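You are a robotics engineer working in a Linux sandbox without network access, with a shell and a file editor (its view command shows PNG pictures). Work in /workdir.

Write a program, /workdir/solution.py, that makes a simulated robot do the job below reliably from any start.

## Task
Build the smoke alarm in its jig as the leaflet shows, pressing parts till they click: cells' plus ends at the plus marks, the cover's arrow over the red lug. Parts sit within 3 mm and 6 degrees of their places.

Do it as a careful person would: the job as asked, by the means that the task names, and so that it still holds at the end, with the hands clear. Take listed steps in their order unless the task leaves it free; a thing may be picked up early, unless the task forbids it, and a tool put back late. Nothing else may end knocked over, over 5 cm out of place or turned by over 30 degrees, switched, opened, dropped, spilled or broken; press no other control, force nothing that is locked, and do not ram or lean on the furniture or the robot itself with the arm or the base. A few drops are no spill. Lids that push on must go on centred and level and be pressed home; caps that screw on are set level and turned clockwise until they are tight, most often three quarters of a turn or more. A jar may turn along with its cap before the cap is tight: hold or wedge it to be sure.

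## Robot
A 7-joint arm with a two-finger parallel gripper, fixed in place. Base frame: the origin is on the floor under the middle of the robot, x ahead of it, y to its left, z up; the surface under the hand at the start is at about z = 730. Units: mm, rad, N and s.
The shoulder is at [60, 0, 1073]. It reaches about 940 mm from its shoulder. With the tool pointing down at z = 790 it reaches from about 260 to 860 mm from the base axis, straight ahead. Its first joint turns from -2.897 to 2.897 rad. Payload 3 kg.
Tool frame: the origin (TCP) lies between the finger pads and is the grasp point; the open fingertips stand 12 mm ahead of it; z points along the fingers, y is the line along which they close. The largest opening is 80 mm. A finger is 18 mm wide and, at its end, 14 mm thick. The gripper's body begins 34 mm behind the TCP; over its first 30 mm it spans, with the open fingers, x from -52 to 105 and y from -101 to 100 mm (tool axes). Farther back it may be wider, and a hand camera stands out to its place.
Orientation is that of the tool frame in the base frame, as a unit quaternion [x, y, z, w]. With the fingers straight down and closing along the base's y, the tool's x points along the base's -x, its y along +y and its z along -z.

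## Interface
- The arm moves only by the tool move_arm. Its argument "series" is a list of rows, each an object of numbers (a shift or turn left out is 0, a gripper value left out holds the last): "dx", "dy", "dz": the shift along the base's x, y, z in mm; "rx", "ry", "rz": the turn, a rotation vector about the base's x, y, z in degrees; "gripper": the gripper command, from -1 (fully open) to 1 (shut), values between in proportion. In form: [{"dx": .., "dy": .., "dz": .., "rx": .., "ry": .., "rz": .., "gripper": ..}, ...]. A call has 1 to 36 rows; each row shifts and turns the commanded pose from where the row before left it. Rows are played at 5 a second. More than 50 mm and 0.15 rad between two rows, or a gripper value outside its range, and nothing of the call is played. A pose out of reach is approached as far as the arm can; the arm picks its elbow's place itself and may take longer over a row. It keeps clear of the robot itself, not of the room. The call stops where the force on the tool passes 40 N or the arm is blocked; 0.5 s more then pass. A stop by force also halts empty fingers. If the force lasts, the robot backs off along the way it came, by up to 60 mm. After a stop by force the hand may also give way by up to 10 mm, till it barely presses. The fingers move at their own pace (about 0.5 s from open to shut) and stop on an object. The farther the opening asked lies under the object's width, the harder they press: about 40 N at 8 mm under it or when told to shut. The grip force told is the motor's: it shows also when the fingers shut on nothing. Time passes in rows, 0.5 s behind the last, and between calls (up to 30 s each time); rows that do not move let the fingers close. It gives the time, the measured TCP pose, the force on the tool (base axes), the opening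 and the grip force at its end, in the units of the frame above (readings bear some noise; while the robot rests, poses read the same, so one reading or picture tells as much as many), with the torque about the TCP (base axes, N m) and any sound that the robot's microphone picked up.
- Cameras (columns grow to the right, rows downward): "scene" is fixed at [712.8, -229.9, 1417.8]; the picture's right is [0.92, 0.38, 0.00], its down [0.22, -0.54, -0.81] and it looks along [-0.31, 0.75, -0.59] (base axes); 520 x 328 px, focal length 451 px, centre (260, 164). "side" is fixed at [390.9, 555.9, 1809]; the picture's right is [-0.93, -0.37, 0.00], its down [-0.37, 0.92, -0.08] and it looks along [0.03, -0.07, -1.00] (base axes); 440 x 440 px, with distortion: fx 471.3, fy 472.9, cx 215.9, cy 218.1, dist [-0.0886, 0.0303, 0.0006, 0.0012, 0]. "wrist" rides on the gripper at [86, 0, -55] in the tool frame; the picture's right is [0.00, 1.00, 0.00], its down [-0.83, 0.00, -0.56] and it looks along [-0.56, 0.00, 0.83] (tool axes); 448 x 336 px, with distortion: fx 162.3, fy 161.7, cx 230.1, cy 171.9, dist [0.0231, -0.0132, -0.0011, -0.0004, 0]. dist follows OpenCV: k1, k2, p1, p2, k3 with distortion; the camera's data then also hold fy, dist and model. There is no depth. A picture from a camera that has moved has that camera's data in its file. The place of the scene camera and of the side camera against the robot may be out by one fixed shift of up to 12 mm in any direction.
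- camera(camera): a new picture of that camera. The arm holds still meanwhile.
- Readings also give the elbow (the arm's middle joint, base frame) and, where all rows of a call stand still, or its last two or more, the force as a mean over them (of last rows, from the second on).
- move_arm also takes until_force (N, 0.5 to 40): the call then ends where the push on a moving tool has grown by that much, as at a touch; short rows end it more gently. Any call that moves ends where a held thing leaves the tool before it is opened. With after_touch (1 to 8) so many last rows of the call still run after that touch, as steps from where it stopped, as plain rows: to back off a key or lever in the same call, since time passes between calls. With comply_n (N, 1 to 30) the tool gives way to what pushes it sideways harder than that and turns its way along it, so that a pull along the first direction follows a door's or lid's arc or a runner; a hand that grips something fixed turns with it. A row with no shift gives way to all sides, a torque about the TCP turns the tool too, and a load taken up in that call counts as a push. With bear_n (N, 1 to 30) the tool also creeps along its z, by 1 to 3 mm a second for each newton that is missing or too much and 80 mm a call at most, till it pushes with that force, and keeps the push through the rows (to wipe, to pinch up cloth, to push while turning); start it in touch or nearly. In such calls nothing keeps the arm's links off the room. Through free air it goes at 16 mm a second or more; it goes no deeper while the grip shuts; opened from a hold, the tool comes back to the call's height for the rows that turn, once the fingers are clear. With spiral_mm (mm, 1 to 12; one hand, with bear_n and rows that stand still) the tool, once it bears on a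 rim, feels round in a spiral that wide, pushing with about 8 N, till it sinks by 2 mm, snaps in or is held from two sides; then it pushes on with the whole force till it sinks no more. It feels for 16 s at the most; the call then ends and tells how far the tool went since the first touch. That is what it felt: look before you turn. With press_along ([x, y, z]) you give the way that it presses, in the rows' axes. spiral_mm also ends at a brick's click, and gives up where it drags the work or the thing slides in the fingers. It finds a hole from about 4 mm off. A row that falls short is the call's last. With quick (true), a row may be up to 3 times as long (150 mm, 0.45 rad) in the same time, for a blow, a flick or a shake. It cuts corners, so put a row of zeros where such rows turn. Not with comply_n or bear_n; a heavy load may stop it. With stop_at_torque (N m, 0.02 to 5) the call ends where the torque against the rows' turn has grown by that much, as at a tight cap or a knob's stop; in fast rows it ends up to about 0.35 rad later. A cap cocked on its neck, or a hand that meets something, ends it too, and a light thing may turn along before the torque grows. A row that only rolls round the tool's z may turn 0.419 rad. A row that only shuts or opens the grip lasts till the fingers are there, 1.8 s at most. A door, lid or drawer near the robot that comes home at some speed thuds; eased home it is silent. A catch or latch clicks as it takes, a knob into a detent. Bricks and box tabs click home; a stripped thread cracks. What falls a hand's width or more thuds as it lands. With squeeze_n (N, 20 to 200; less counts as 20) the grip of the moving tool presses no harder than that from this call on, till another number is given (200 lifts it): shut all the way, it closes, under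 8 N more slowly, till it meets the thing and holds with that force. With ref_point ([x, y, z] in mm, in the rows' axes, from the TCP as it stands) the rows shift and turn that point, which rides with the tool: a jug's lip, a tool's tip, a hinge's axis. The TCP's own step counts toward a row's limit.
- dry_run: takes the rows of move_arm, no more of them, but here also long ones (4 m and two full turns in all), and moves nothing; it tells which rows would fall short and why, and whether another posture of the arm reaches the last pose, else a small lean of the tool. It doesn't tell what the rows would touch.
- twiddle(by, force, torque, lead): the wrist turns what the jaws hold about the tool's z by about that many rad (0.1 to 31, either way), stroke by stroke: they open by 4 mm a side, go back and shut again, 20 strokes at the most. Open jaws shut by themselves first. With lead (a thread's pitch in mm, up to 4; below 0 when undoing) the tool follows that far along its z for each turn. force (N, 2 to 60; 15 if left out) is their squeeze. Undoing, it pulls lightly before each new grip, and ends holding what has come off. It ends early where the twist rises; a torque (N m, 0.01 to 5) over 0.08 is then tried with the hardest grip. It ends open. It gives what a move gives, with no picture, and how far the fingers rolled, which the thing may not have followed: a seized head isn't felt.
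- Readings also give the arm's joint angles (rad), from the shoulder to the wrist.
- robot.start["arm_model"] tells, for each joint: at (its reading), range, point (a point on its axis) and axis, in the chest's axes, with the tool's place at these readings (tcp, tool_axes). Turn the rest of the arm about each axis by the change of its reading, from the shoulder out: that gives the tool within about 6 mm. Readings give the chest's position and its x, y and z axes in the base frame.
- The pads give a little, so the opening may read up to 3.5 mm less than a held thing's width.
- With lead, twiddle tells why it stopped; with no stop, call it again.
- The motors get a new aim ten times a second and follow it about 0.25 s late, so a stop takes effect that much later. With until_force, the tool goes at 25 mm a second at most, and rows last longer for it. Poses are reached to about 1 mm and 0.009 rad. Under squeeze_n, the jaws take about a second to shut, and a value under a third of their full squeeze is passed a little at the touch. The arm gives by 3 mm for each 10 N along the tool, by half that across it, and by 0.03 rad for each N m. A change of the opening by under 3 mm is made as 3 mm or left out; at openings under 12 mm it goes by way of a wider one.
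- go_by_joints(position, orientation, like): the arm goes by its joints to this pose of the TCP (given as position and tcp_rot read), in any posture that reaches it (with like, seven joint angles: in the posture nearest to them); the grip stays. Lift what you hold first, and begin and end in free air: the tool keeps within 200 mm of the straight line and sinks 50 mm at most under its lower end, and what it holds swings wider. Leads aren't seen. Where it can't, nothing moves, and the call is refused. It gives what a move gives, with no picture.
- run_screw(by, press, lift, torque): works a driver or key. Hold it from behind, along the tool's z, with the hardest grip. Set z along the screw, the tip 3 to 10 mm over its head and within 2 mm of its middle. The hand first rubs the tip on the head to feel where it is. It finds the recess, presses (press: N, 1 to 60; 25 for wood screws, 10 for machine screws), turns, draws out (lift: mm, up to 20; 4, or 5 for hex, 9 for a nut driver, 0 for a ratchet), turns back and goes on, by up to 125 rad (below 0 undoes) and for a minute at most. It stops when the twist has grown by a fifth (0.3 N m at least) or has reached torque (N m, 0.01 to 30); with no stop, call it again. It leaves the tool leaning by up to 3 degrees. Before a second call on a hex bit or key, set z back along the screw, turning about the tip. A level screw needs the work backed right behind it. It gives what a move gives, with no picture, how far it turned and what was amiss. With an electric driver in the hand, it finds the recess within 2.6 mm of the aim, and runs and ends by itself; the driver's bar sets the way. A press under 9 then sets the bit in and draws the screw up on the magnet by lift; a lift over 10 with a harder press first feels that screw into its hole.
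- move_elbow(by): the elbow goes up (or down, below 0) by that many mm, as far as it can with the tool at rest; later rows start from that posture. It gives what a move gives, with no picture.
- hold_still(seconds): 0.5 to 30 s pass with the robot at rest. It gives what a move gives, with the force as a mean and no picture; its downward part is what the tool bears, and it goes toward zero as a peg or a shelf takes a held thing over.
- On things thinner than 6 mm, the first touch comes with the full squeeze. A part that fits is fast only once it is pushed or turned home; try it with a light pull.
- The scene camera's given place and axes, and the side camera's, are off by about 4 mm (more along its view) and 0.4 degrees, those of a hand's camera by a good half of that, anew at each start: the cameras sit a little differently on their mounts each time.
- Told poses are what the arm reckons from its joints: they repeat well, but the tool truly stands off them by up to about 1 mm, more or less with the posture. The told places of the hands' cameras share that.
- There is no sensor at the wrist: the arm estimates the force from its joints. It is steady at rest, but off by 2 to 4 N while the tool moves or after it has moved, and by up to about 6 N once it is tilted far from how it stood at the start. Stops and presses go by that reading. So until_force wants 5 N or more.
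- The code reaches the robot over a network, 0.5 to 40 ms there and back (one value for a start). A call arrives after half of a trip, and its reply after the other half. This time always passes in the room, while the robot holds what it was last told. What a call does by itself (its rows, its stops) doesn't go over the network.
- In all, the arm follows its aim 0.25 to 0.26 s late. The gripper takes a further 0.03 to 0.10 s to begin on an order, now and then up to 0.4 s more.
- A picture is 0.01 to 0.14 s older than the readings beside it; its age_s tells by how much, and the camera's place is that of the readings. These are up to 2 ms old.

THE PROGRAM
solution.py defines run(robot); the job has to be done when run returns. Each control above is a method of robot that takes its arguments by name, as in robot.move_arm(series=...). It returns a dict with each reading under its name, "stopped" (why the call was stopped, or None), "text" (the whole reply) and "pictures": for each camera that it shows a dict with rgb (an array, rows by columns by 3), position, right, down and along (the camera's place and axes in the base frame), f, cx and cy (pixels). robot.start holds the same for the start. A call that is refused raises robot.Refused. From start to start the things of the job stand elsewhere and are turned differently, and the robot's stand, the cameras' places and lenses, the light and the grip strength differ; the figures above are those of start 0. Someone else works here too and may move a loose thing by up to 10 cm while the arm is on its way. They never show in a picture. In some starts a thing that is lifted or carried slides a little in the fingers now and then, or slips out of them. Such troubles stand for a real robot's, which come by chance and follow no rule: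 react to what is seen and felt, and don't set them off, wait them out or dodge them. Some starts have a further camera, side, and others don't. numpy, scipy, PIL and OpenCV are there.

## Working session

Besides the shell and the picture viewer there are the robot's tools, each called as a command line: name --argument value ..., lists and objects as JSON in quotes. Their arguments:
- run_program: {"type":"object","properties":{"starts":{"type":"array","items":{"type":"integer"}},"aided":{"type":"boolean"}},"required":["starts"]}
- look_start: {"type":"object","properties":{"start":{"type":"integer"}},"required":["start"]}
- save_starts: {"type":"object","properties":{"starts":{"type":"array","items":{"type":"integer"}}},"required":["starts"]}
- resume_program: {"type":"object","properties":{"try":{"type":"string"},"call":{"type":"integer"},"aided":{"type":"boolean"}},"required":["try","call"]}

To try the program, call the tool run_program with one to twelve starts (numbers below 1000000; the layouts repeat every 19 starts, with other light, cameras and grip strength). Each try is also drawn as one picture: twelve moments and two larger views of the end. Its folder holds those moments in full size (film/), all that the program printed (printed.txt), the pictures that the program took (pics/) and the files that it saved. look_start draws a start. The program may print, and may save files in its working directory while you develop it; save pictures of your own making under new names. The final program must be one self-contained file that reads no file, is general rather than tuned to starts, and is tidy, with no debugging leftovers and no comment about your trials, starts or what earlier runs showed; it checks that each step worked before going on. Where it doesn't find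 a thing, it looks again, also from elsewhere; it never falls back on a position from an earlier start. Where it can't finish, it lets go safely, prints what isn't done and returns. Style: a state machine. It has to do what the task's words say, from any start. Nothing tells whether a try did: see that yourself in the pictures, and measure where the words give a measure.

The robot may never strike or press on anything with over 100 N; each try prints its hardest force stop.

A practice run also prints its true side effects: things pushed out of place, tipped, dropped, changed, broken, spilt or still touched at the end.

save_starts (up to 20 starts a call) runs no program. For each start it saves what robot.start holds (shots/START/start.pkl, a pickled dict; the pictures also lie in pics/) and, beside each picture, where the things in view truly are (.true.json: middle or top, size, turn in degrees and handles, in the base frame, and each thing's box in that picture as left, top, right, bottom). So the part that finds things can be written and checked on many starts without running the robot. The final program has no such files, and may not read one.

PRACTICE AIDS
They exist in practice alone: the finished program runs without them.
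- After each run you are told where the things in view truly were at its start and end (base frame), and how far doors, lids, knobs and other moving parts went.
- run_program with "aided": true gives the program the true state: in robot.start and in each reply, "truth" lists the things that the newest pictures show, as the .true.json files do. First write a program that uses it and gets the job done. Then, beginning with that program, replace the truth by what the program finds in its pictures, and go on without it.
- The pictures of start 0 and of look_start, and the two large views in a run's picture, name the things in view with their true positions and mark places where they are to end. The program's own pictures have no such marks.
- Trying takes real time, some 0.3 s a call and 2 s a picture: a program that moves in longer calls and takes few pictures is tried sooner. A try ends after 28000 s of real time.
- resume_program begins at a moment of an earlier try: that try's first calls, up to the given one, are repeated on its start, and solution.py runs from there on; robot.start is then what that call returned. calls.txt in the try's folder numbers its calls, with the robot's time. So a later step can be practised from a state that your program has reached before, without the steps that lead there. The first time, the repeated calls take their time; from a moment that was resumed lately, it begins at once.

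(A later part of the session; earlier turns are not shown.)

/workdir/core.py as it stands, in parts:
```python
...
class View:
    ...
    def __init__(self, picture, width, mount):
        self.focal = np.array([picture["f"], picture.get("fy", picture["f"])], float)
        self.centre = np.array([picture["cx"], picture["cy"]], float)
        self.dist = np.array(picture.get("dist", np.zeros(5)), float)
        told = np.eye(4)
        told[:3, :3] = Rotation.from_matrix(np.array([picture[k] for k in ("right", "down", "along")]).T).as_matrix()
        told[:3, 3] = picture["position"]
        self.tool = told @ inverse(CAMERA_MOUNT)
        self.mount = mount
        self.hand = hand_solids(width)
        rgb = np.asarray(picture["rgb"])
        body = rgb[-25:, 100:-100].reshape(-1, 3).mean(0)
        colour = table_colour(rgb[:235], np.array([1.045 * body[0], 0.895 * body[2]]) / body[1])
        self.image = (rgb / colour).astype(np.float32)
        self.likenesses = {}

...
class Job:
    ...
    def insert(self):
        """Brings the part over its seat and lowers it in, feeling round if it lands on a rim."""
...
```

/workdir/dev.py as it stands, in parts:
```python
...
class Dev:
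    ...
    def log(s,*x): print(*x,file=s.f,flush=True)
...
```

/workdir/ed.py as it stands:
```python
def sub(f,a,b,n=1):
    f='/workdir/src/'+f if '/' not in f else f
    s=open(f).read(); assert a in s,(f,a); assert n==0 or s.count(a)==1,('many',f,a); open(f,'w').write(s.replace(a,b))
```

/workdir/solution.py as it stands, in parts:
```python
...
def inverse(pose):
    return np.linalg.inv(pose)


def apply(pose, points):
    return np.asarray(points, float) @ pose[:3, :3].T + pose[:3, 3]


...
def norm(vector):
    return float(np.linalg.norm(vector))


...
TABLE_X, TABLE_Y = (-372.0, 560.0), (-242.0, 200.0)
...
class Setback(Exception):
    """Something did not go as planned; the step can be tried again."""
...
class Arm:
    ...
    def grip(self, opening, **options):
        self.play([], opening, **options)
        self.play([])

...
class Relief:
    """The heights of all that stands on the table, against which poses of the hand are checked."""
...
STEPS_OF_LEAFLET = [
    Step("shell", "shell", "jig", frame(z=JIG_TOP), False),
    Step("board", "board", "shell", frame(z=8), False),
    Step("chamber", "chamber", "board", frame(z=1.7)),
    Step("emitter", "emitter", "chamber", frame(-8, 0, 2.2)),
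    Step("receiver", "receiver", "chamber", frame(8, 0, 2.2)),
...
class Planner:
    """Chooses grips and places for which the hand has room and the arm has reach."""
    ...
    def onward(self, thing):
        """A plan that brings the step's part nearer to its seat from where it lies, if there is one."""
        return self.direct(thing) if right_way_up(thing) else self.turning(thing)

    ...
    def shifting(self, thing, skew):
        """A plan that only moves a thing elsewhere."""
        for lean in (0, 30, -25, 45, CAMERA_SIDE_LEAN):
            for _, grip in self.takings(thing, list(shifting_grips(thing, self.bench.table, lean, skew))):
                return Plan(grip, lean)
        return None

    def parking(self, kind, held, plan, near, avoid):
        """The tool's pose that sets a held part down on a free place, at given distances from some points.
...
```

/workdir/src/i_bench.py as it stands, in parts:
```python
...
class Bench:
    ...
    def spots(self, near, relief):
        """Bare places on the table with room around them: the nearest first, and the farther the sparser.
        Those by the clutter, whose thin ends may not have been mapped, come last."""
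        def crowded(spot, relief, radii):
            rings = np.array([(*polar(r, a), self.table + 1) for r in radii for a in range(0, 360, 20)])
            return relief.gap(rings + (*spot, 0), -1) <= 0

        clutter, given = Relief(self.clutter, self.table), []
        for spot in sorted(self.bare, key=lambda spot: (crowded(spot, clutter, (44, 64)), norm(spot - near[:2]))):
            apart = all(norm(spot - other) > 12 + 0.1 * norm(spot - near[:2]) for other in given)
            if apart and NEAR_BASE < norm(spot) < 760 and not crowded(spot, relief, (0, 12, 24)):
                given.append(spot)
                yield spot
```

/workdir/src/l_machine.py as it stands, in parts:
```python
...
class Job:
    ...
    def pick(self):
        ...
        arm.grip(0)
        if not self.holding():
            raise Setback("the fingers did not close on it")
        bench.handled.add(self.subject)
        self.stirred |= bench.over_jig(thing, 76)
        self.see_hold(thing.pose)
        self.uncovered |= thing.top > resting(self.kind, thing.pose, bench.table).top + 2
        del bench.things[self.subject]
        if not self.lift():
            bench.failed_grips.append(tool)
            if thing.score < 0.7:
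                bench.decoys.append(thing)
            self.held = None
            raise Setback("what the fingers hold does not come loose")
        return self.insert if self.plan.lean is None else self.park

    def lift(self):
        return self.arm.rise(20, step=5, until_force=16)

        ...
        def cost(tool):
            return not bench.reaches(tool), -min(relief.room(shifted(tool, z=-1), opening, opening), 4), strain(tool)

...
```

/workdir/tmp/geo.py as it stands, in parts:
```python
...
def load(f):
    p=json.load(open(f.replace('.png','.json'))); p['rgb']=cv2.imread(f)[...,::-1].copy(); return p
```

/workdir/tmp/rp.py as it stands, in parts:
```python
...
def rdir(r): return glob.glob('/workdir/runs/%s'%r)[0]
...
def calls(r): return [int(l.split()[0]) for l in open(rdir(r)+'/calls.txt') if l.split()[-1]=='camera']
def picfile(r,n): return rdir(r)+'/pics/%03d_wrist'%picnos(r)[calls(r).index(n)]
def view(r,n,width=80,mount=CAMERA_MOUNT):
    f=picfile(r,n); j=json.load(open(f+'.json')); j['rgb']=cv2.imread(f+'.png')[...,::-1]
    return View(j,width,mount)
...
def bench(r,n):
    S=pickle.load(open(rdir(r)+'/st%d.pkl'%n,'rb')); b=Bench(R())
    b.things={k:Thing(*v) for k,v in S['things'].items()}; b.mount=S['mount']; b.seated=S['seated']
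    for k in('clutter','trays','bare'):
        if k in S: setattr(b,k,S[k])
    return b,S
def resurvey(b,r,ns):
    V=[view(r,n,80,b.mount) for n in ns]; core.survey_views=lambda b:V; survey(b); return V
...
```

```bash
cd /workdir && export OMP_NUM_THREADS=1 && python3 - <<'E'
from ed import sub
sub('l_machine.py','''        if not self.lift():
            bench.failed_grips.append(tool)
            if thing.score < 0.7:
                bench.decoys.append(thing)
            self.held = None
            raise Setback("what the fingers hold does not come loose")
''','''        mistaken = thing.score < 0.65 and self.clearness < 0.3
        if mistaken or not self.lift():
            bench.failed_grips.append(tool)
            if thing.score < 0.7:
                bench.decoys.append(thing)
            self.held = None
            raise Setback("what the fingers hold " + ("does not look like it" if mistaken else "does not come loose"))
''')
sub('i_bench.py','''        Those by the clutter, whose thin ends may not have been mapped, come last."""
''','''        Those by the table's edges, or by clutter whose thin ends may not have been mapped, come late."""
''')
sub('i_bench.py','''        clutter, given = Relief(self.clutter, self.table), []
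        for spot in sorted(self.bare, key=lambda spot: (crowded(spot, clutter, (44, 64)), norm(spot - near[:2]))):
''','''        def cost(spot):
            edge = (apply(inverse(self.jig), (*spot, 0))[:2] - (TABLE_X[0], TABLE_Y[0])).min()
            return norm(spot - near[:2]) + 5 * max(0.0, 120 - edge) + 500 * crowded(spot, clutter, (44, 64))

        clutter, given = Relief(self.clutter, self.table), []
        for spot in sorted(self.bare, key=cost):
''')
E
python3 build.py x; awk 'length>120' solution.py | wc -l; grep -n "decoys" solution.py; cat > tmp/t46.py <<'E'
from rp import *
import time
# where would the turned parts be parked now?
for r,n in (('040_start102',197),('040_start102',250),('040_start100',None),('040_start97',None),('040_start104',None),('040_start101',None)):
    L=open(rdir(r)+'/log.txt').read()
    n=n or int(re.findall(r'(\d+) LOCATE emitter',L)[0]); b,S=bench(r,n); keep=dict(b.things)
    s=[int(x) for x in re.findall(r'(\d+) SURVEY',L)]; s=max(x for x in s if x<=n)
    b0,_=bench(r,s); resurvey(b0,r,[c for c in calls(r) if c>s][:8]); b.clutter,b.trays,b.bare=b0.clutter,b0.trays,b0.bare
    st=STEPS_OF_LEAFLET[3]; th=b.things.pop('emitter'); p=Planner(b,st,()); plan=p.onward(th) or p.shifting(th,0)
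    t=time.process_time(); tool=p.parking('emitter',inverse(plan.grip.tool),plan,th.centre,[])
    print(r,n,plan.lean,'from',apply(inverse(b.jig),th.centre)[:2].round(),'to',apply(inverse(b.jig),tool[:3,3])[:2].round(),'%.1fs'%(time.process_time()-t))
E
cd tmp; python3 t46.py
```

```text
0
1056:    def __init__(self, views, table, decoys=()):
1057:        self.views, self.table, self.decoys = views, table, decoys
1241:            decoy.kind == kind and norm(decoy.centre - thing.centre) < 25 for decoy in self.decoys))
1360:        self.decoys = []
1395:        evidence = Evidence(views, self.table, self.decoys)
1863:            bench.decoys.clear()
1948:                bench.decoys.append(thing)
040_start102 197 50.0 from [-141.   -2.] to [-145.  -13.] 0.1s
040_start102 250 -33.0 from [-102. -202.] to [  27. -119.] 0.1s
040_start100 166 0 from [-116. -130.] to [ -86. -118.] 0.1s
040_start97 176 50.0 from [-135.  -26.] to [-153.    7.] 0.1s
040_start104 155 0 from [-142.  -51.] to [-177.  -55.] 0.1s
040_start101 143 0 from [  -9. -106.] to [  59. -118.] 0.1s
```

```bash
cd /workdir && wc -l solution.py && head -c 1500 solution.py && python3 -c "import ast;ast.parse(open('solution.py').read());print('ok')" && grep -n "open(\|pickle\|harness\|truth" solution.py | head
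```

```text
2210 solution.py
"""Builds the smoke alarm in its jig, part by part as the leaflet shows.

All seeing is done with the wrist camera, by fitting solid models of the parts to its pictures. The job is a state
machine (class Job). For each part it goes through locate, choose, pick, insert, press and verify; a part that lies on
its side or is hard to get at is first set down elsewhere (park). After a setback, recover frees the hand and the part
is looked for anew (survey, search). Lengths are in mm, forces in N, and angles in degrees unless they are the joints'.
"""
import itertools
import math
import re
from dataclasses import dataclass, replace
from functools import cached_property, lru_cache

import cv2
import numpy as np
from scipy import ndimage
from scipy.spatial.transform import Rotation


# ---------------------------------------------------------------- frames

def frame(x=0.0, y=0.0, z=0.0, yaw=0.0, pitch=0.0, roll=0.0):
    """A 4x4 pose; the angles are in degrees, about z, then the new y, then the new x."""
    a, b, c = math.radians(yaw), math.radians(pitch), math.radians(roll)
    ca, sa, cb, sb, cc, sc = math.cos(a), math.sin(a), math.cos(b), math.sin(b), math.cos(c), math.sin(c)
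    return np.array([[ca * cb, ca * sb * sc - sa * cc, ca * sb * cc + sa * sc, x],
                     [sa * cb, sa * sb * sc + ca * cc, sa * sb * cc - ca * sc, y],
                     [-sb, cb * sc, cb * cc, z],
                     [0.0, 0.0, 0.0, 1.0]])


def inverse(pose):
    return np.linalg.inv(posok
```

run_program --starts '[107,108,109,110,111,112,113,114,115,116]'

```text
start 107: the program ran to its end; ended at 1216 s after 962 calls; force stops 0; side effects: none; picture: runs/041_start107/film.png
truly, at the start (base frame, mm): alarm shell middle [265.0, 719.0, 738.0], turned -42.0 degrees; green circuit board middle [218.0, 563.0, 748.0], turned 151.0 degrees; insect screen middle [411.0, 232.0, 743.0], turned 25.0 degrees; black sensor chamber middle [313.0, 423.0, 735.0], turned 1.0 degrees; orange emitter middle [561.0, 510.0, 734.0], turned 68.0 degrees; purple receiver middle [350.0, 373.0, 734.0], turned -135.0 degrees; brass horn middle [205.0, 411.0, 738.0], turned -60.0 degrees; blue radio module middle [343.0, 320.0, 736.0], turned 140.0 degrees; red light pipe middle [253.0, 349.0, 736.0], turned -36.0 degrees; grey chamber lid middle [402.0, 342.0, 736.0], turned -103.0 degrees; purple cell middle [87.0, 612.0, 737.0], turned -39.0 degrees; purple cell middle [137.0, 483.0, 737.0], turned 70.0 degrees; alarm cover middle [595.0, 377.0, 752.0], turned 135.0 degrees; teal test button middle [259.0, 456.0, 736.0], turned -58.0 degrees; yellow dust cap middle [525.0, 199.0, 744.0], turned -94.0 degrees
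truly, at the end (base frame, mm): alarm shell middle [407.0, 490.0, 748.0], turned -45.0 degrees; green circuit board middle [410.0, 494.0, 757.0], turned -46.0 degrees; insect screen middle [410.0, 494.0, 763.0], turned 54.0 degrees; black sensor chamber middle [410.0, 494.0, 755.0], turned -46.0 degrees; orange emitter middle [405.0, 500.0, 761.0], turned 133.0 degrees; purple receiver middle [416.0, 488.0, 761.0], turned 134.0 degrees; brass horn middle [383.0, 527.0, 758.0], turned -88.0 degrees; blue radio module middle [434.0, 454.0, 760.0], turned 132.0 degrees; grey chamber lid middle [410.0, 494.0, 779.0], turned -90.0 degrees; purple cell middle [444.0, 527.0, 750.0], turned -45.0 degrees; purple cell middle [377.0, 461.0, 750.0], turned -46.0 degrees; alarm cover middle [410.0, 494.0, 769.0], turned -45.0 degrees; teal test button middle [429.0, 447.0, 783.0], turned -76.0 degrees; yellow dust cap middle [410.0, 494.0, 791.0], turned -84.0 degrees; leaflet middle [586.0, 671.0, 863.0], turned -45.0 degrees
shell: seated
board: seated
chamber: seated
emitter: seated
receiver: seated
pipe: seated
radio: it slipped out of the fingers
radio: seated
horn: seated
screen: seated
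lid: seated
first cell: seated
second cell: seated
cover: seated
button: seated
cap: it slipped out of the fingers
cap: seated

start 108: the program ran to its end; ended at 1112 s after 872 calls; force stops 1, the hardest at 50 N; side effects: none; picture: runs/041_start108/film.png
truly, at the start (base frame, mm): alarm shell middle [303.0, 657.0, 738.0], turned 132.0 degrees; green circuit board middle [192.0, 578.0, 750.0], turned -50.0 degrees; insect screen middle [287.0, 488.0, 743.0], turned -144.0 degrees; black sensor chamber middle [321.0, 364.0, 735.0], turned -135.0 degrees; orange emitter middle [646.0, 156.0, 734.0], turned 9.0 degrees; purple receiver middle [355.0, 277.0, 734.0], turned 1.0 degrees; brass horn middle [556.0, 520.0, 738.0], turned -153.0 degrees; blue radio module middle [502.0, 564.0, 736.0], turned 6.0 degrees; red light pipe middle [396.0, 264.0, 736.0], turned 68.0 degrees; grey chamber lid middle [779.0, 316.0, 736.0], turned 73.0 degrees; purple cell middle [112.0, 571.0, 737.0], turned 173.0 degrees; purple cell middle [242.0, 431.0, 737.0], turned 54.0 degrees; alarm cover middle [629.0, 345.0, 752.0], turned 131.0 degrees; teal test button middle [603.0, 115.0, 736.0], turned 168.0 degrees; yellow dust cap middle [505.0, 203.0, 744.0], turned 138.0 degrees
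truly, at the end (base frame, mm): alarm shell middle [443.0, 456.0, 748.0], turned -45.0 degrees; green circuit board middle [447.0, 460.0, 757.0], turned -45.0 degrees; insect screen middle [446.0, 460.0, 763.0], turned -143.0 degrees; black sensor chamber middle [447.0, 460.0, 755.0], turned -46.0 degrees; orange emitter middle [441.0, 465.0, 761.0], turned -45.0 degrees; purple receiver middle [452.0, 454.0, 761.0], turned -46.0 degrees; brass horn middle [419.0, 493.0, 758.0], turned -107.0 degrees; blue radio module middle [470.0, 420.0, 760.0], turned 135.0 degrees; red light pipe middle [404.0, 474.0, 761.0], turned 39.0 degrees; grey chamber lid middle [446.0, 460.0, 779.0], turned -15.0 degrees; purple cell middle [480.0, 492.0, 750.0], turned -45.0 degrees; purple cell middle [413.0, 426.0, 750.0], turned -46.0 degrees; alarm cover middle [446.0, 459.0, 769.0], turned -44.0 degrees; teal test button middle [465.0, 413.0, 783.0], turned -166.0 degrees; yellow dust cap middle [446.0, 459.0, 791.0], turned 155.0 degrees; leaflet middle [621.0, 635.0, 863.0], turned -45.0 degrees
shell: seated
board: seated
chamber: seated
emitter: seated
receiver: seated
pipe: seated
radio: seated
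horn: seated
screen: seated
lid: seated
first cell: seated
second cell: seated
cover: seated
button: seated
cap: seated

start 109: the program ran to its end; ended at 1209 s after 945 calls; force stops 0; side effects: none; picture: runs/041_start109/film.png
truly, at the start (base frame, mm): alarm shell middle [246.0, 726.0, 738.0], turned -48.0 degrees; green circuit board middle [128.0, 647.0, 748.0], turned -58.0 degrees; insect screen middle [572.0, 174.0, 743.0], turned -116.0 degrees; black sensor chamber middle [392.0, 645.0, 735.0], turned 124.0 degrees; orange emitter middle [233.0, 570.0, 734.0], turned -44.0 degrees; purple receiver middle [528.0, 106.0, 734.0], turned -106.0 degrees; brass horn middle [286.0, 456.0, 738.0], turned 139.0 degrees; blue radio module middle [69.0, 569.0, 736.0], turned -40.0 degrees; red light pipe middle [454.0, 303.0, 736.0], turned -88.0 degrees; grey chamber lid middle [331.0, 353.0, 736.0], turned 83.0 degrees; purple cell middle [32.0, 548.0, 737.0], turned 144.0 degrees; purple cell middle [219.0, 493.0, 737.0], turned 32.0 degrees; alarm cover middle [561.0, 397.0, 752.0], turned -30.0 degrees; teal test button middle [526.0, 210.0, 736.0], turned -40.0 degrees; yellow dust cap middle [692.0, 318.0, 744.0], turned 54.0 degrees; blue plug middle [617.0, 66.0, 737.0], turned 45.0 degrees
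truly, at the end (base frame, mm): alarm shell middle [407.0, 492.0, 748.0], turned -45.0 degrees; green circuit board middle [411.0, 496.0, 757.0], turned -45.0 degrees; insect screen middle [411.0, 496.0, 763.0], turned -87.0 degrees; black sensor chamber middle [411.0, 496.0, 755.0], turned -45.0 degrees; orange emitter middle [405.0, 501.0, 761.0], turned -45.0 degrees; purple receiver middle [416.0, 490.0, 761.0], turned -46.0 degrees; brass horn middle [383.0, 529.0, 758.0], turned 120.0 degrees; blue radio module middle [435.0, 456.0, 760.0], turned -46.0 degrees; red light pipe middle [368.0, 509.0, 761.0], turned -160.0 degrees; grey chamber lid middle [411.0, 496.0, 779.0], turned 92.0 degrees; purple cell middle [443.0, 529.0, 750.0], turned -45.0 degrees; purple cell middle [377.0, 462.0, 750.0], turned -45.0 degrees; alarm cover middle [410.0, 495.0, 769.0], turned -44.0 degrees; teal test button middle [429.0, 449.0, 783.0], turned -13.0 degrees; yellow dust cap middle [410.0, 495.0, 791.0], turned 73.0 degrees; leaflet middle [575.0, 670.0, 863.0], turned -45.0 degrees
shell: seated
board: seated
chamber: seated
emitter: seated
receiver: seated
pipe: seated
radio: seated
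horn: seated
screen: seated
lid: seated
first cell: seated
second cell: seated
cover: it slipped out of the fingers
cover: seated
button: seated
cap: it slipped out of the fingers
cap: there is no room to take it
cap: seated

start 110: the program ran to its end; ended at 1319 s after 1056 calls; force stops 0; side effects: none; picture: runs/041_start110/film.png
truly, at the start (base frame, mm): alarm shell middle [332.0, 630.0, 738.0], turned 160.0 degrees; green circuit board middle [403.0, 447.0, 745.0], turned -145.0 degrees; insect screen middle [480.0, 233.0, 743.0], turned -51.0 degrees; black sensor chamber middle [397.0, 293.0, 735.0], turned -174.0 degrees; orange emitter middle [787.0, 211.0, 734.0], turned 43.0 degrees; purple receiver middle [509.0, 181.0, 734.0], turned -19.0 degrees; brass horn middle [486.0, 519.0, 738.0], turned 51.0 degrees; blue radio module middle [421.0, 198.0, 736.0], turned 69.0 degrees; red light pipe middle [685.0, 390.0, 736.0], turned 55.0 degrees; grey chamber lid middle [635.0, 71.0, 736.0], turned 156.0 degrees; purple cell middle [172.0, 494.0, 737.0], turned -169.0 degrees; purple cell middle [260.0, 361.0, 737.0], turned 131.0 degrees; alarm cover middle [711.0, 277.0, 752.0], turned -44.0 degrees; teal test button middle [689.0, 148.0, 736.0], turned 47.0 degrees; yellow dust cap middle [579.0, 123.0, 744.0], turned -41.0 degrees
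truly, at the end (base frame, mm): alarm shell middle [512.0, 385.0, 748.0], turned -45.0 degrees; green circuit board middle [516.0, 388.0, 757.0], turned -45.0 degrees; insect screen middle [516.0, 388.0, 763.0], turned -34.0 degrees; black sensor chamber middle [516.0, 388.0, 755.0], turned -44.0 degrees; orange emitter middle [510.0, 394.0, 761.0], turned 134.0 degrees; purple receiver middle [521.0, 383.0, 761.0], turned 136.0 degrees; brass horn middle [488.0, 421.0, 758.0], turned 46.0 degrees; blue radio module middle [540.0, 349.0, 760.0], turned -45.0 degrees; red light pipe middle [473.0, 402.0, 761.0], turned -132.0 degrees; grey chamber lid middle [516.0, 388.0, 779.0], turned 167.0 degrees; purple cell middle [482.0, 355.0, 750.0], turned -45.0 degrees; purple cell middle [549.0, 422.0, 750.0], turned -45.0 degrees; alarm cover middle [515.0, 389.0, 769.0], turned -44.0 degrees; teal test button middle [534.0, 342.0, 783.0], turned 77.0 degrees; yellow dust cap middle [515.0, 389.0, 791.0], turned -7.0 degrees; leaflet middle [692.0, 565.0, 863.0], turned -45.0 degrees
shell: seated
board: seated
chamber: seated
emitter: seated
receiver: seated
pipe: seated
radio: seated
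horn: seated
screen: it does not go into its seat
screen: seated
lid: seated
first cell: seated
second cell: seated
cover: seated
button: seated
cap: seated

start 111: the program ran to its end; ended at 1311 s after 1018 calls; force stops 0; side effects: none; picture: runs/041_start111/film.png
truly, at the start (base frame, mm): alarm shell middle [308.0, 691.0, 738.0], turned -138.0 degrees; green circuit board middle [137.0, 595.0, 748.0], turned -46.0 degrees; insect screen middle [337.0, 325.0, 743.0], turned 154.0 degrees; black sensor chamber middle [240.0, 532.0, 735.0], turned -48.0 degrees; orange emitter middle [500.0, 355.0, 734.0], turned -111.0 degrees; purple receiver middle [431.0, 144.0, 734.0], turned -68.0 degrees; brass horn middle [131.0, 467.0, 738.0], turned 10.0 degrees; blue radio module middle [233.0, 383.0, 736.0], turned -118.0 degrees; red light pipe middle [254.0, 312.0, 736.0], turned 133.0 degrees; grey chamber lid middle [432.0, 314.0, 736.0], turned -41.0 degrees; purple cell middle [20.0, 536.0, 737.0], turned 174.0 degrees; purple cell middle [189.0, 452.0, 737.0], turned 24.0 degrees; alarm cover middle [576.0, 225.0, 752.0], turned 139.0 degrees; teal test button middle [435.0, 195.0, 736.0], turned 30.0 degrees; yellow dust cap middle [485.0, 97.0, 744.0], turned 57.0 degrees
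truly, at the end (base frame, mm): alarm shell middle [372.0, 455.0, 748.0], turned -46.0 degrees; green circuit board middle [375.0, 459.0, 757.0], turned -45.0 degrees; insect screen middle [376.0, 459.0, 763.0], turned 167.0 degrees; black sensor chamber middle [375.0, 459.0, 755.0], turned -43.0 degrees; orange emitter middle [369.0, 464.0, 761.0], turned -43.0 degrees; purple receiver middle [381.0, 453.0, 761.0], turned 135.0 degrees; brass horn middle [347.0, 492.0, 758.0], turned -18.0 degrees; blue radio module middle [399.0, 419.0, 760.0], turned -45.0 degrees; red light pipe middle [332.0, 472.0, 761.0], turned -45.0 degrees; grey chamber lid middle [376.0, 459.0, 779.0], turned -11.0 degrees; purple cell middle [409.0, 492.0, 750.0], turned -46.0 degrees; purple cell middle [342.0, 426.0, 750.0], turned -46.0 degrees; alarm cover middle [375.0, 459.0, 769.0], turned -46.0 degrees; teal test button middle [393.0, 412.0, 783.0], turned 42.0 degrees; yellow dust cap middle [375.0, 459.0, 791.0], turned 100.0 degrees; leaflet middle [634.0, 544.0, 863.0], turned -42.0 degrees
shell: seated
board: seated
chamber: seated
emitter: seated
receiver: the fingers met something on the way down
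receiver: seated
pipe: seated
radio: seated
horn: seated
screen: seated
lid: seated
first cell: seated
second cell: seated
cover: seated
button: seated
cap: seated

start 112: the program ran to its end; ended at 1301 s after 1043 calls; force stops 1, the hardest at 42 N; side effects: none; picture: runs/041_start112/film.png
truly, at the start (base frame, mm): alarm shell middle [260.0, 707.0, 738.0], turned -120.0 degrees; green circuit board middle [183.0, 591.0, 750.0], turned -45.0 degrees; insect screen middle [420.0, 605.0, 743.0], turned -125.0 degrees; black sensor chamber middle [283.0, 392.0, 735.0], turned 76.0 degrees; orange emitter middle [176.0, 504.0, 734.0], turned -12.0 degrees; purple receiver middle [307.0, 459.0, 734.0], turned 132.0 degrees; brass horn middle [372.0, 640.0, 738.0], turned 81.0 degrees; blue radio module middle [85.0, 620.0, 736.0], turned 128.0 degrees; red light pipe middle [363.0, 243.0, 736.0], turned -170.0 degrees; grey chamber lid middle [499.0, 263.0, 736.0], turned -95.0 degrees; purple cell middle [240.0, 480.0, 737.0], turned -73.0 degrees; purple cell middle [211.0, 428.0, 737.0], turned 132.0 degrees; alarm cover middle [601.0, 346.0, 752.0], turned -144.0 degrees; teal test button middle [417.0, 358.0, 736.0], turned -69.0 degrees; yellow dust cap middle [326.0, 319.0, 744.0], turned 56.0 degrees
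truly, at the end (base frame, mm): alarm shell middle [407.0, 491.0, 748.0], turned -45.0 degrees; green circuit board middle [411.0, 495.0, 757.0], turned -45.0 degrees; insect screen middle [410.0, 495.0, 763.0], turned -110.0 degrees; black sensor chamber middle [411.0, 495.0, 755.0], turned -45.0 degrees; orange emitter middle [405.0, 500.0, 761.0], turned 135.0 degrees; purple receiver middle [416.0, 489.0, 761.0], turned 135.0 degrees; brass horn middle [383.0, 528.0, 758.0], turned 78.0 degrees; blue radio module middle [434.0, 455.0, 760.0], turned 135.0 degrees; red light pipe middle [368.0, 509.0, 761.0], turned -1.0 degrees; grey chamber lid middle [410.0, 495.0, 779.0], turned -66.0 degrees; purple cell middle [377.0, 461.0, 750.0], turned -45.0 degrees; purple cell middle [444.0, 527.0, 750.0], turned -45.0 degrees; alarm cover middle [411.0, 494.0, 769.0], turned -45.0 degrees; teal test button middle [430.0, 448.0, 783.0], turned -62.0 degrees; yellow dust cap middle [411.0, 494.0, 791.0], turned 72.0 degrees; leaflet middle [569.0, 686.0, 863.0], turned -45.0 degrees
shell: seated
board: seated
chamber: seated
emitter: seated
receiver: seated
pipe: seated
radio: seated
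horn: seated
screen: seated
lid: seated
first cell: seated
second cell: seated
cover: seated
button: seated
cap: seated

start 113: the program ran to its end; ended at 1142 s after 918 calls; force stops 0; side effects: none; picture: runs/041_start113/film.png
truly, at the start (base frame, mm): alarm shell middle [404.0, 656.0, 738.0], turned -46.0 degrees; green circuit board middle [386.0, 444.0, 739.0], turned -28.0 degrees; insect screen middle [451.0, 234.0, 743.0], turned -135.0 degrees; black sensor chamber middle [516.0, 608.0, 735.0], turned -124.0 degrees; orange emitter middle [479.0, 566.0, 734.0], turned 108.0 degrees; purple receiver middle [479.0, 275.0, 734.0], turned -99.0 degrees; brass horn middle [524.0, 241.0, 738.0], turned -140.0 degrees; blue radio module middle [419.0, 306.0, 736.0], turned -75.0 degrees; red light pipe middle [554.0, 292.0, 736.0], turned 94.0 degrees; grey chamber lid middle [609.0, 239.0, 736.0], turned -57.0 degrees; purple cell middle [287.0, 486.0, 740.0], turned 16.0 degrees; purple cell middle [315.0, 385.0, 737.0], turned 41.0 degrees; alarm cover middle [733.0, 295.0, 752.0], turned -43.0 degrees; teal test button middle [759.0, 102.0, 736.0], turned -163.0 degrees; yellow dust cap middle [695.0, 149.0, 744.0], turned 156.0 degrees; blue plug middle [758.0, -4.0, 737.0], turned 45.0 degrees
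truly, at the end (base frame, mm): alarm shell middle [548.0, 421.0, 748.0], turned -45.0 degrees; green circuit board middle [552.0, 425.0, 757.0], turned -45.0 degrees; insect screen middle [553.0, 425.0, 763.0], turned -107.0 degrees; black sensor chamber middle [552.0, 425.0, 755.0], turned -45.0 degrees; orange emitter middle [546.0, 430.0, 761.0], turned 135.0 degrees; purple receiver middle [558.0, 419.0, 761.0], turned -46.0 degrees; brass horn middle [524.0, 458.0, 758.0], turned -129.0 degrees; blue radio module middle [576.0, 385.0, 760.0], turned -45.0 degrees; red light pipe middle [509.0, 438.0, 761.0], turned 34.0 degrees; grey chamber lid middle [553.0, 425.0, 779.0], turned -34.0 degrees; purple cell middle [585.0, 457.0, 750.0], turned -45.0 degrees; purple cell middle [519.0, 391.0, 750.0], turned -45.0 degrees; alarm cover middle [552.0, 424.0, 769.0], turned -44.0 degrees; teal test button middle [571.0, 378.0, 783.0], turned -133.0 degrees; yellow dust cap middle [552.0, 424.0, 791.0], turned -176.0 degrees; leaflet middle [727.0, 600.0, 863.0], turned -45.0 degrees
shell: seated
board: seated
chamber: seated
emitter: seated
receiver: seated
pipe: seated
radio: seated
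horn: seated
screen: seated
lid: seated
first cell: seated
second cell: seated
cover: seated
button: seated
cap: seated

start 114: the program ran to its end; ended at 1121 s after 896 calls; force stops 0; side effects: none; picture: runs/041_start114/film.png
truly, at the start (base frame, mm): alarm shell middle [305.0, 734.0, 738.0], turned -50.0 degrees; green circuit board middle [236.0, 602.0, 751.0], turned -32.0 degrees; insect screen middle [418.0, 370.0, 743.0], turned -153.0 degrees; black sensor chamber middle [418.0, 656.0, 735.0], turned -132.0 degrees; orange emitter middle [549.0, 446.0, 734.0], turned -132.0 degrees; purple receiver middle [580.0, 290.0, 734.0], turned 63.0 degrees; brass horn middle [459.0, 310.0, 738.0], turned 171.0 degrees; blue radio module middle [368.0, 332.0, 736.0], turned 152.0 degrees; red light pipe middle [458.0, 421.0, 736.0], turned -145.0 degrees; grey chamber lid middle [307.0, 509.0, 736.0], turned 129.0 degrees; purple cell middle [88.0, 638.0, 737.0], turned 143.0 degrees; purple cell middle [147.0, 527.0, 737.0], turned 156.0 degrees; alarm cover middle [682.0, 364.0, 752.0], turned 59.0 degrees; teal test button middle [512.0, 407.0, 736.0], turned 26.0 degrees; yellow dust cap middle [345.0, 431.0, 744.0], turned -58.0 degrees; blue plug middle [652.0, 102.0, 737.0], turned 45.0 degrees
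truly, at the end (base frame, mm): alarm shell middle [442.0, 526.0, 748.0], turned -45.0 degrees; green circuit board middle [445.0, 529.0, 757.0], turned -44.0 degrees; insect screen middle [446.0, 529.0, 763.0], turned -147.0 degrees; black sensor chamber middle [445.0, 529.0, 755.0], turned -44.0 degrees; orange emitter middle [440.0, 534.0, 761.0], turned 136.0 degrees; purple receiver middle [451.0, 523.0, 761.0], turned -44.0 degrees; brass horn middle [418.0, 562.0, 758.0], turned -178.0 degrees; blue radio module middle [470.0, 490.0, 760.0], turned 136.0 degrees; red light pipe middle [403.0, 542.0, 761.0], turned -179.0 degrees; grey chamber lid middle [446.0, 529.0, 779.0], turned 129.0 degrees; purple cell middle [412.0, 496.0, 750.0], turned -45.0 degrees; purple cell middle [479.0, 563.0, 750.0], turned -45.0 degrees; alarm cover middle [446.0, 529.0, 769.0], turned -45.0 degrees; teal test button middle [464.0, 483.0, 783.0], turned 32.0 degrees; yellow dust cap middle [446.0, 529.0, 791.0], turned -63.0 degrees; leaflet middle [621.0, 706.0, 863.0], turned -45.0 degrees
shell: seated
board: seated
chamber: seated
emitter: seated
receiver: seated
pipe: seated
radio: seated
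horn: seated
screen: seated
lid: seated
first cell: seated
second cell: seated
cover: seated
button: seated
cap: seated

start 115: the program ran to its end; ended at 1163 s after 912 calls; force stops 0; side effects: none; picture: runs/041_start115/film.png
truly, at the start (base frame, mm): alarm shell middle [343.0, 582.0, 738.0], turned -132.0 degrees; green circuit board middle [272.0, 491.0, 750.0], turned -45.0 degrees; insect screen middle [525.0, 161.0, 743.0], turned -118.0 degrees; black sensor chamber middle [161.0, 485.0, 735.0], turned -134.0 degrees; orange emitter middle [387.0, 377.0, 734.0], turned -72.0 degrees; purple receiver middle [522.0, 264.0, 734.0], turned -147.0 degrees; brass horn middle [585.0, 240.0, 738.0], turned 58.0 degrees; blue radio module middle [188.0, 548.0, 736.0], turned 124.0 degrees; red light pipe middle [537.0, 489.0, 736.0], turned -9.0 degrees; grey chamber lid middle [395.0, 288.0, 736.0], turned -154.0 degrees; purple cell middle [191.0, 419.0, 741.0], turned 53.0 degrees; purple cell middle [218.0, 385.0, 741.0], turned 87.0 degrees; alarm cover middle [757.0, 254.0, 752.0], turned -43.0 degrees; teal test button middle [362.0, 452.0, 736.0], turned 18.0 degrees; yellow dust cap middle [665.0, 112.0, 744.0], turned 148.0 degrees
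truly, at the end (base frame, mm): alarm shell middle [512.0, 385.0, 748.0], turned -46.0 degrees; green circuit board middle [517.0, 388.0, 757.0], turned -46.0 degrees; insect screen middle [516.0, 387.0, 763.0], turned -76.0 degrees; black sensor chamber middle [517.0, 388.0, 755.0], turned -45.0 degrees; orange emitter middle [511.0, 394.0, 761.0], turned 136.0 degrees; purple receiver middle [522.0, 382.0, 761.0], turned 134.0 degrees; brass horn middle [489.0, 421.0, 758.0], turned 82.0 degrees; blue radio module middle [540.0, 348.0, 760.0], turned 134.0 degrees; red light pipe middle [474.0, 402.0, 761.0], turned -45.0 degrees; grey chamber lid middle [516.0, 387.0, 779.0], turned -142.0 degrees; purple cell middle [482.0, 355.0, 750.0], turned -46.0 degrees; purple cell middle [550.0, 421.0, 750.0], turned -46.0 degrees; alarm cover middle [516.0, 388.0, 769.0], turned -45.0 degrees; teal test button middle [534.0, 341.0, 783.0], turned 14.0 degrees; yellow dust cap middle [516.0, 388.0, 791.0], turned -175.0 degrees; leaflet middle [621.0, 611.0, 863.0], turned -50.0 degrees
shell: seated
board: seated
chamber: seated
emitter: seated
receiver: seated
pipe: seated
radio: seated
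horn: seated
screen: seated
lid: seated
first cell: seated
second cell: seated
cover: seated
button: seated
cap: seated

start 116: the program ran to its end; ended at 1219 s after 980 calls; force stops 2, the hardest at 40 N; side effects: none; picture: runs/041_start116/film.png
truly, at the start (base frame, mm): alarm shell middle [284.0, 741.0, 738.0], turned 54.0 degrees; green circuit board middle [192.0, 634.0, 750.0], turned -49.0 degrees; insect screen middle [522.0, 333.0, 743.0], turned 157.0 degrees; black sensor chamber middle [573.0, 463.0, 735.0], turned -144.0 degrees; orange emitter middle [332.0, 607.0, 734.0], turned -154.0 degrees; purple receiver middle [368.0, 406.0, 734.0], turned 158.0 degrees; brass horn middle [194.0, 481.0, 738.0], turned 92.0 degrees; blue radio module middle [415.0, 394.0, 736.0], turned -1.0 degrees; red light pipe middle [267.0, 578.0, 736.0], turned -133.0 degrees; grey chamber lid middle [392.0, 317.0, 736.0], turned 178.0 degrees; purple cell middle [106.0, 621.0, 740.0], turned -37.0 degrees; purple cell middle [261.0, 496.0, 737.0], turned 82.0 degrees; alarm cover middle [668.0, 380.0, 752.0], turned -40.0 degrees; teal test button middle [465.0, 370.0, 736.0], turned 77.0 degrees; yellow dust cap middle [631.0, 215.0, 744.0], turned 122.0 degrees
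truly, at the end (base frame, mm): alarm shell middle [443.0, 527.0, 748.0], turned -45.0 degrees; green circuit board middle [446.0, 530.0, 757.0], turned -45.0 degrees; insect screen middle [446.0, 530.0, 763.0], turned -178.0 degrees; black sensor chamber middle [446.0, 530.0, 755.0], turned -43.0 degrees; orange emitter middle [440.0, 535.0, 761.0], turned 136.0 degrees; purple receiver middle [452.0, 525.0, 761.0], turned 136.0 degrees; brass horn middle [419.0, 563.0, 758.0], turned 63.0 degrees; blue radio module middle [470.0, 490.0, 760.0], turned 133.0 degrees; red light pipe middle [403.0, 544.0, 761.0], turned 59.0 degrees; grey chamber lid middle [446.0, 530.0, 779.0], turned 175.0 degrees; purple cell middle [413.0, 497.0, 750.0], turned -46.0 degrees; purple cell middle [480.0, 563.0, 750.0], turned -45.0 degrees; alarm cover middle [446.0, 530.0, 769.0], turned -45.0 degrees; teal test button middle [465.0, 484.0, 783.0], turned 73.0 degrees; yellow dust cap middle [446.0, 530.0, 791.0], turned 137.0 degrees; leaflet middle [621.0, 706.0, 863.0], turned -45.0 degrees
shell: seated
board: seated
chamber: seated
emitter: seated
receiver: seated
pipe: seated
radio: seated
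horn: seated
screen: seated
lid: seated
first cell: it slipped out of the fingers
first cell: seated
second cell: seated
cover: seated
button: seated
cap: seated
```

```bash
cd /workdir && ls runs/041_start107 runs/041_start107/film && ls runs/041_start107/pics | wc -l && cat runs/041_start107/printed.txt && cmp solution.py runs/041_start107/solution.py 2>&1 | head -2; cat pc.py; cp solution.py tmp/solution_041.py
```

```text
runs/041_start107:
calls.txt
film
film.png
pics
printed.txt
solution.py

runs/041_start107/film:
00_0s.png
01_38s.png
02_87s.png
03_127s.png
04_196s.png
05_280s.png
06_440s.png
07_606s.png
08_793s.png
09_930s.png
10_1088s.png
11_1216s.png
380
shell: seated
board: seated
chamber: seated
emitter: seated
receiver: seated
pipe: seated
radio: it slipped out of the fingers
radio: seated
horn: seated
screen: seated
lid: seated
first cell: seated
second cell: seated
cover: seated
button: seated
cap: it slipped out of the fingers
cap: seated
import sys; sys.path.insert(0,'/workdir/tmp')
from rp import *
# usage: pc.py RUN call,call,..|a-b [x0 y0 x1 y1 scale]  (call numbers as in log.txt)
r=sys.argv[1]; C=calls(r); sel=[]
for w in sys.argv[2].split(','):
    a,b=(w.split('-')*2)[:2]; sel+=[n for n in C if int(a)<=n<=int(b)]
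x0,y0,x1,y1,s=[int(x) for x in sys.argv[3:8]] if len(sys.argv)>3 else (0,0,448,336,1)
ims=[]
for n in sel:
    im=cv2.resize(cv2.imread(picfile(r,n)+'.png')[y0:y1,x0:x1],None,fx=s,fy=s,interpolation=cv2.INTER_CUBIC)
    cv2.putText(im,str(n),(3,14),0,.5,(0,0,255),1); ims.append(im)
n=max(1,min(len(ims),1500//ims[0].shape[1]))
while len(ims)%n: ims.append(0*ims[0])
cv2.imwrite('/workdir/tmp/a.png',np.vstack([np.hstack(ims[i:i+n]) for i in range(0,len(ims),n)]))
```

View /workdir/runs/041_start107/film.png

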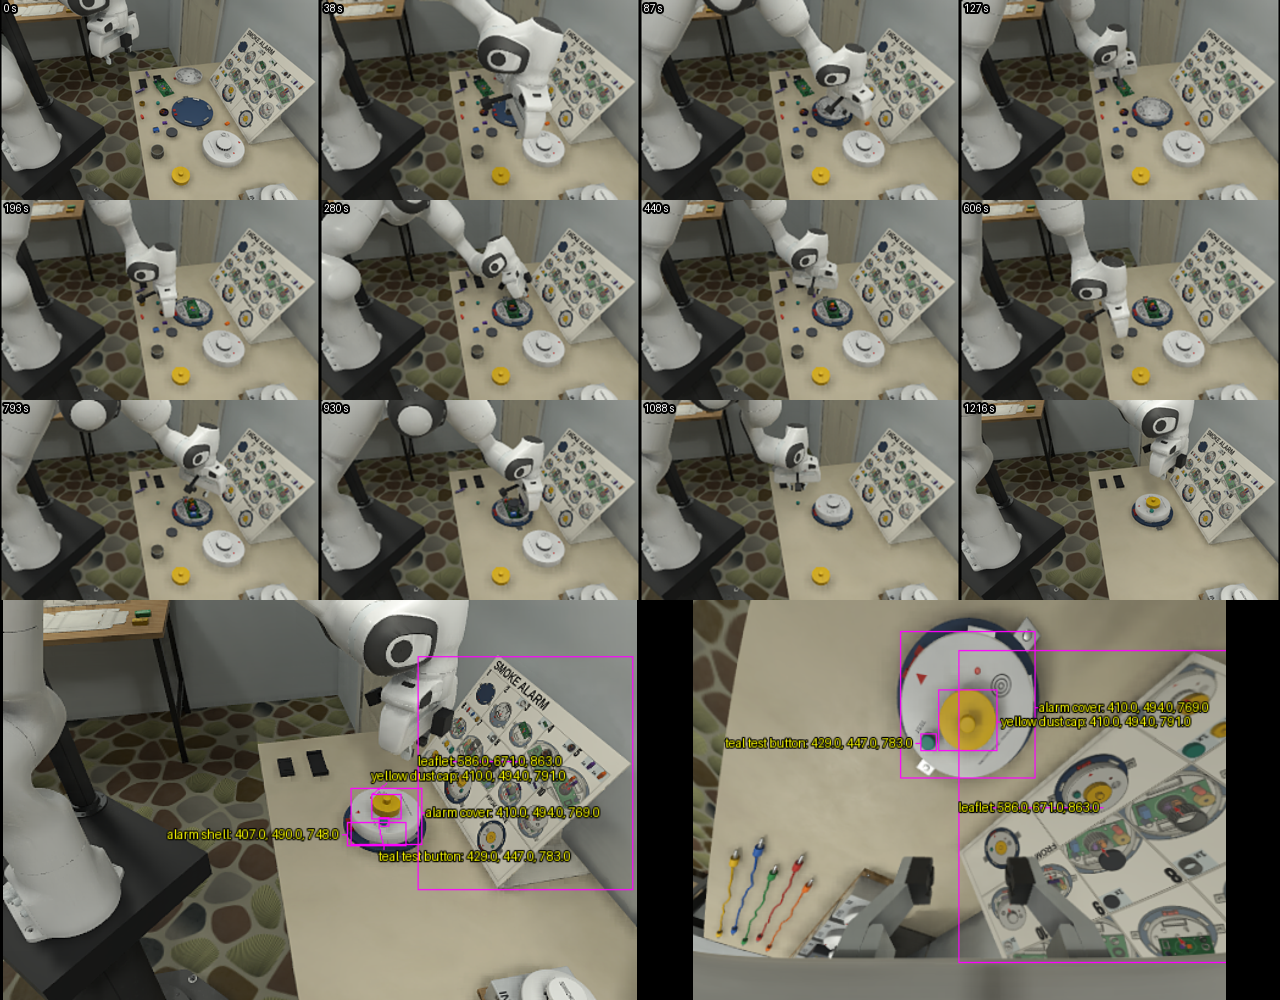

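```bash
cd /workdir && export OMP_NUM_THREADS=1 && grep -n "camera" runs/041_start107/calls.txt | awk -F: '{print $2 $3}' | cut -c1-70 | awk 'NR>300 && NR<350' ; head -3 runs/041_start107/calls.txt | cut -c1-200; ls runs/041_start107/pics | tail -5
```

```text
1 2.7 s move_arm
2 2.7 s camera
3 5.9 s move_arm
982_wrist.png
988_wrist.json
988_wrist.png
991_wrist.json
991_wrist.png
```

```bash
cd /workdir && sed -n 1,40p tmp/rp.py
```

```text
import sys,glob,json,pickle,cv2,re; sys.path.insert(0,'/workdir')
import warnings; warnings.filterwarnings("ignore")
import core
from core import *
from dev import P
def rdir(r): return glob.glob('/workdir/runs/%s'%r)[0]
def picnos(r): return sorted(int(f.split('/')[-1].split('_')[0]) for f in glob.glob(rdir(r)+'/pics/*_wrist.png'))[1:]
def calls(r): return [int(l.split()[0]) for l in open(rdir(r)+'/calls.txt') if l.split()[-1]=='camera']
def picfile(r,n): return rdir(r)+'/pics/%03d_wrist'%picnos(r)[calls(r).index(n)]
def view(r,n,width=80,mount=CAMERA_MOUNT):
    f=picfile(r,n); j=json.load(open(f+'.json')); j['rgb']=cv2.imread(f+'.png')[...,::-1]
    return View(j,width,mount)
class R:
    Refused=KeyError
    def __init__(s): s.start=pickle.load(open('/workdir/shots/0/start.pkl','rb'))
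def bench(r,n):
    S=pickle.load(open(rdir(r)+'/st%d.pkl'%n,'rb')); b=Bench(R())
    b.things={k:Thing(*v) for k,v in S['things'].items()}; b.mount=S['mount']; b.seated=S['seated']
    for k in('clutter','trays','bare'):
        if k in S: setattr(b,k,S[k])
    return b,S
def resurvey(b,r,ns):
    V=[view(r,n,80,b.mount) for n in ns]; core.survey_views=lambda b:V; survey(b); return V
def draw_relief(b,f='/workdir/tmp/a.png',without=(),half=(420,260),c=(0,0),s=1.5):
    rel=b.relief(without); y,x=np.mgrid[c[1]+half[1]:c[1]-half[1]:-1/s,c[0]-half[0]:c[0]+half[0]:1/s]
    h=rel.heights(apply(b.jig,np.c_[x.ravel(),y.ravel(),0*x.ravel()]),0).reshape(x.shape)
    im=cv2.applyColorMap(np.clip((h-b.table)*4+20,0,255).astype(np.uint8),cv2.COLORMAP_JET); im[h==0]=255
    cv2.imwrite(f,im)
def rebuild(r,jigxy,yaw,seated,table=730.0):
    """bench from a run without state files: calibrate on its own pictures, nominal seats"""
    C=calls(r); b=Bench(R())
    for k in range(0,14):
        V=[view(r,n,80) for n in C[k:k+6]]
        if all(abs(v.tool[2,3]-V[1].tool[2,3])<3 for v in V[1:5]) and V[1].tool[2,3]<840: break
    b.mount,jig,s=calibrate(V,frame(*jigxy,table,yaw)); print('calib',k,round(s,2),P(jig))
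    b.things['jig']=Thing('jig',jig); offs={}
    for st in STEPS_OF_LEAFLET[:seated]:
        b.things[st.name]=Thing(st.kind,b.things[st.base].pose@st.seat); b.seated.add(st.name); offs[st.name]=st.seat.copy()
    return b,offs
```

```bash
cd /workdir && export OMP_NUM_THREADS=1 && cat > tmp/precover.py <<'EOF'
import sys; sys.path.insert(0,'/workdir/tmp')
from rp import *
r='041_start107'
T={int(l.split()[0]):float(l.split()[1]) for l in open(rdir(r)+'/calls.txt') if l.split()[-1]=='camera'}
ims=[]
for n,t in T.items():
    if 930<t<1030:
        f=picfile(r,n); j=json.load(open(f+'.json')); v=view(r,n)
        p=np.array(j['position']); d=np.array([410,494,760.])-p
        z=d@np.array(j['along'])
        if z<40 or np.linalg.norm(d)>220: continue
        im=cv2.imread(f+'.png'); cv2.putText(im,'%d %.0fs'%(n,t),(3,14),0,.5,(0,0,255),1); ims.append(im)
print(len(ims)); ims=ims[-12:]
while len(ims)%3: ims.append(0*ims[0])
cv2.imwrite('/workdir/tmp/a.png',np.vstack([np.hstack(ims[i:i+3]) for i in range(0,len(ims),3)]))
EOF
python3 tmp/precover.py
```

```text
5
```

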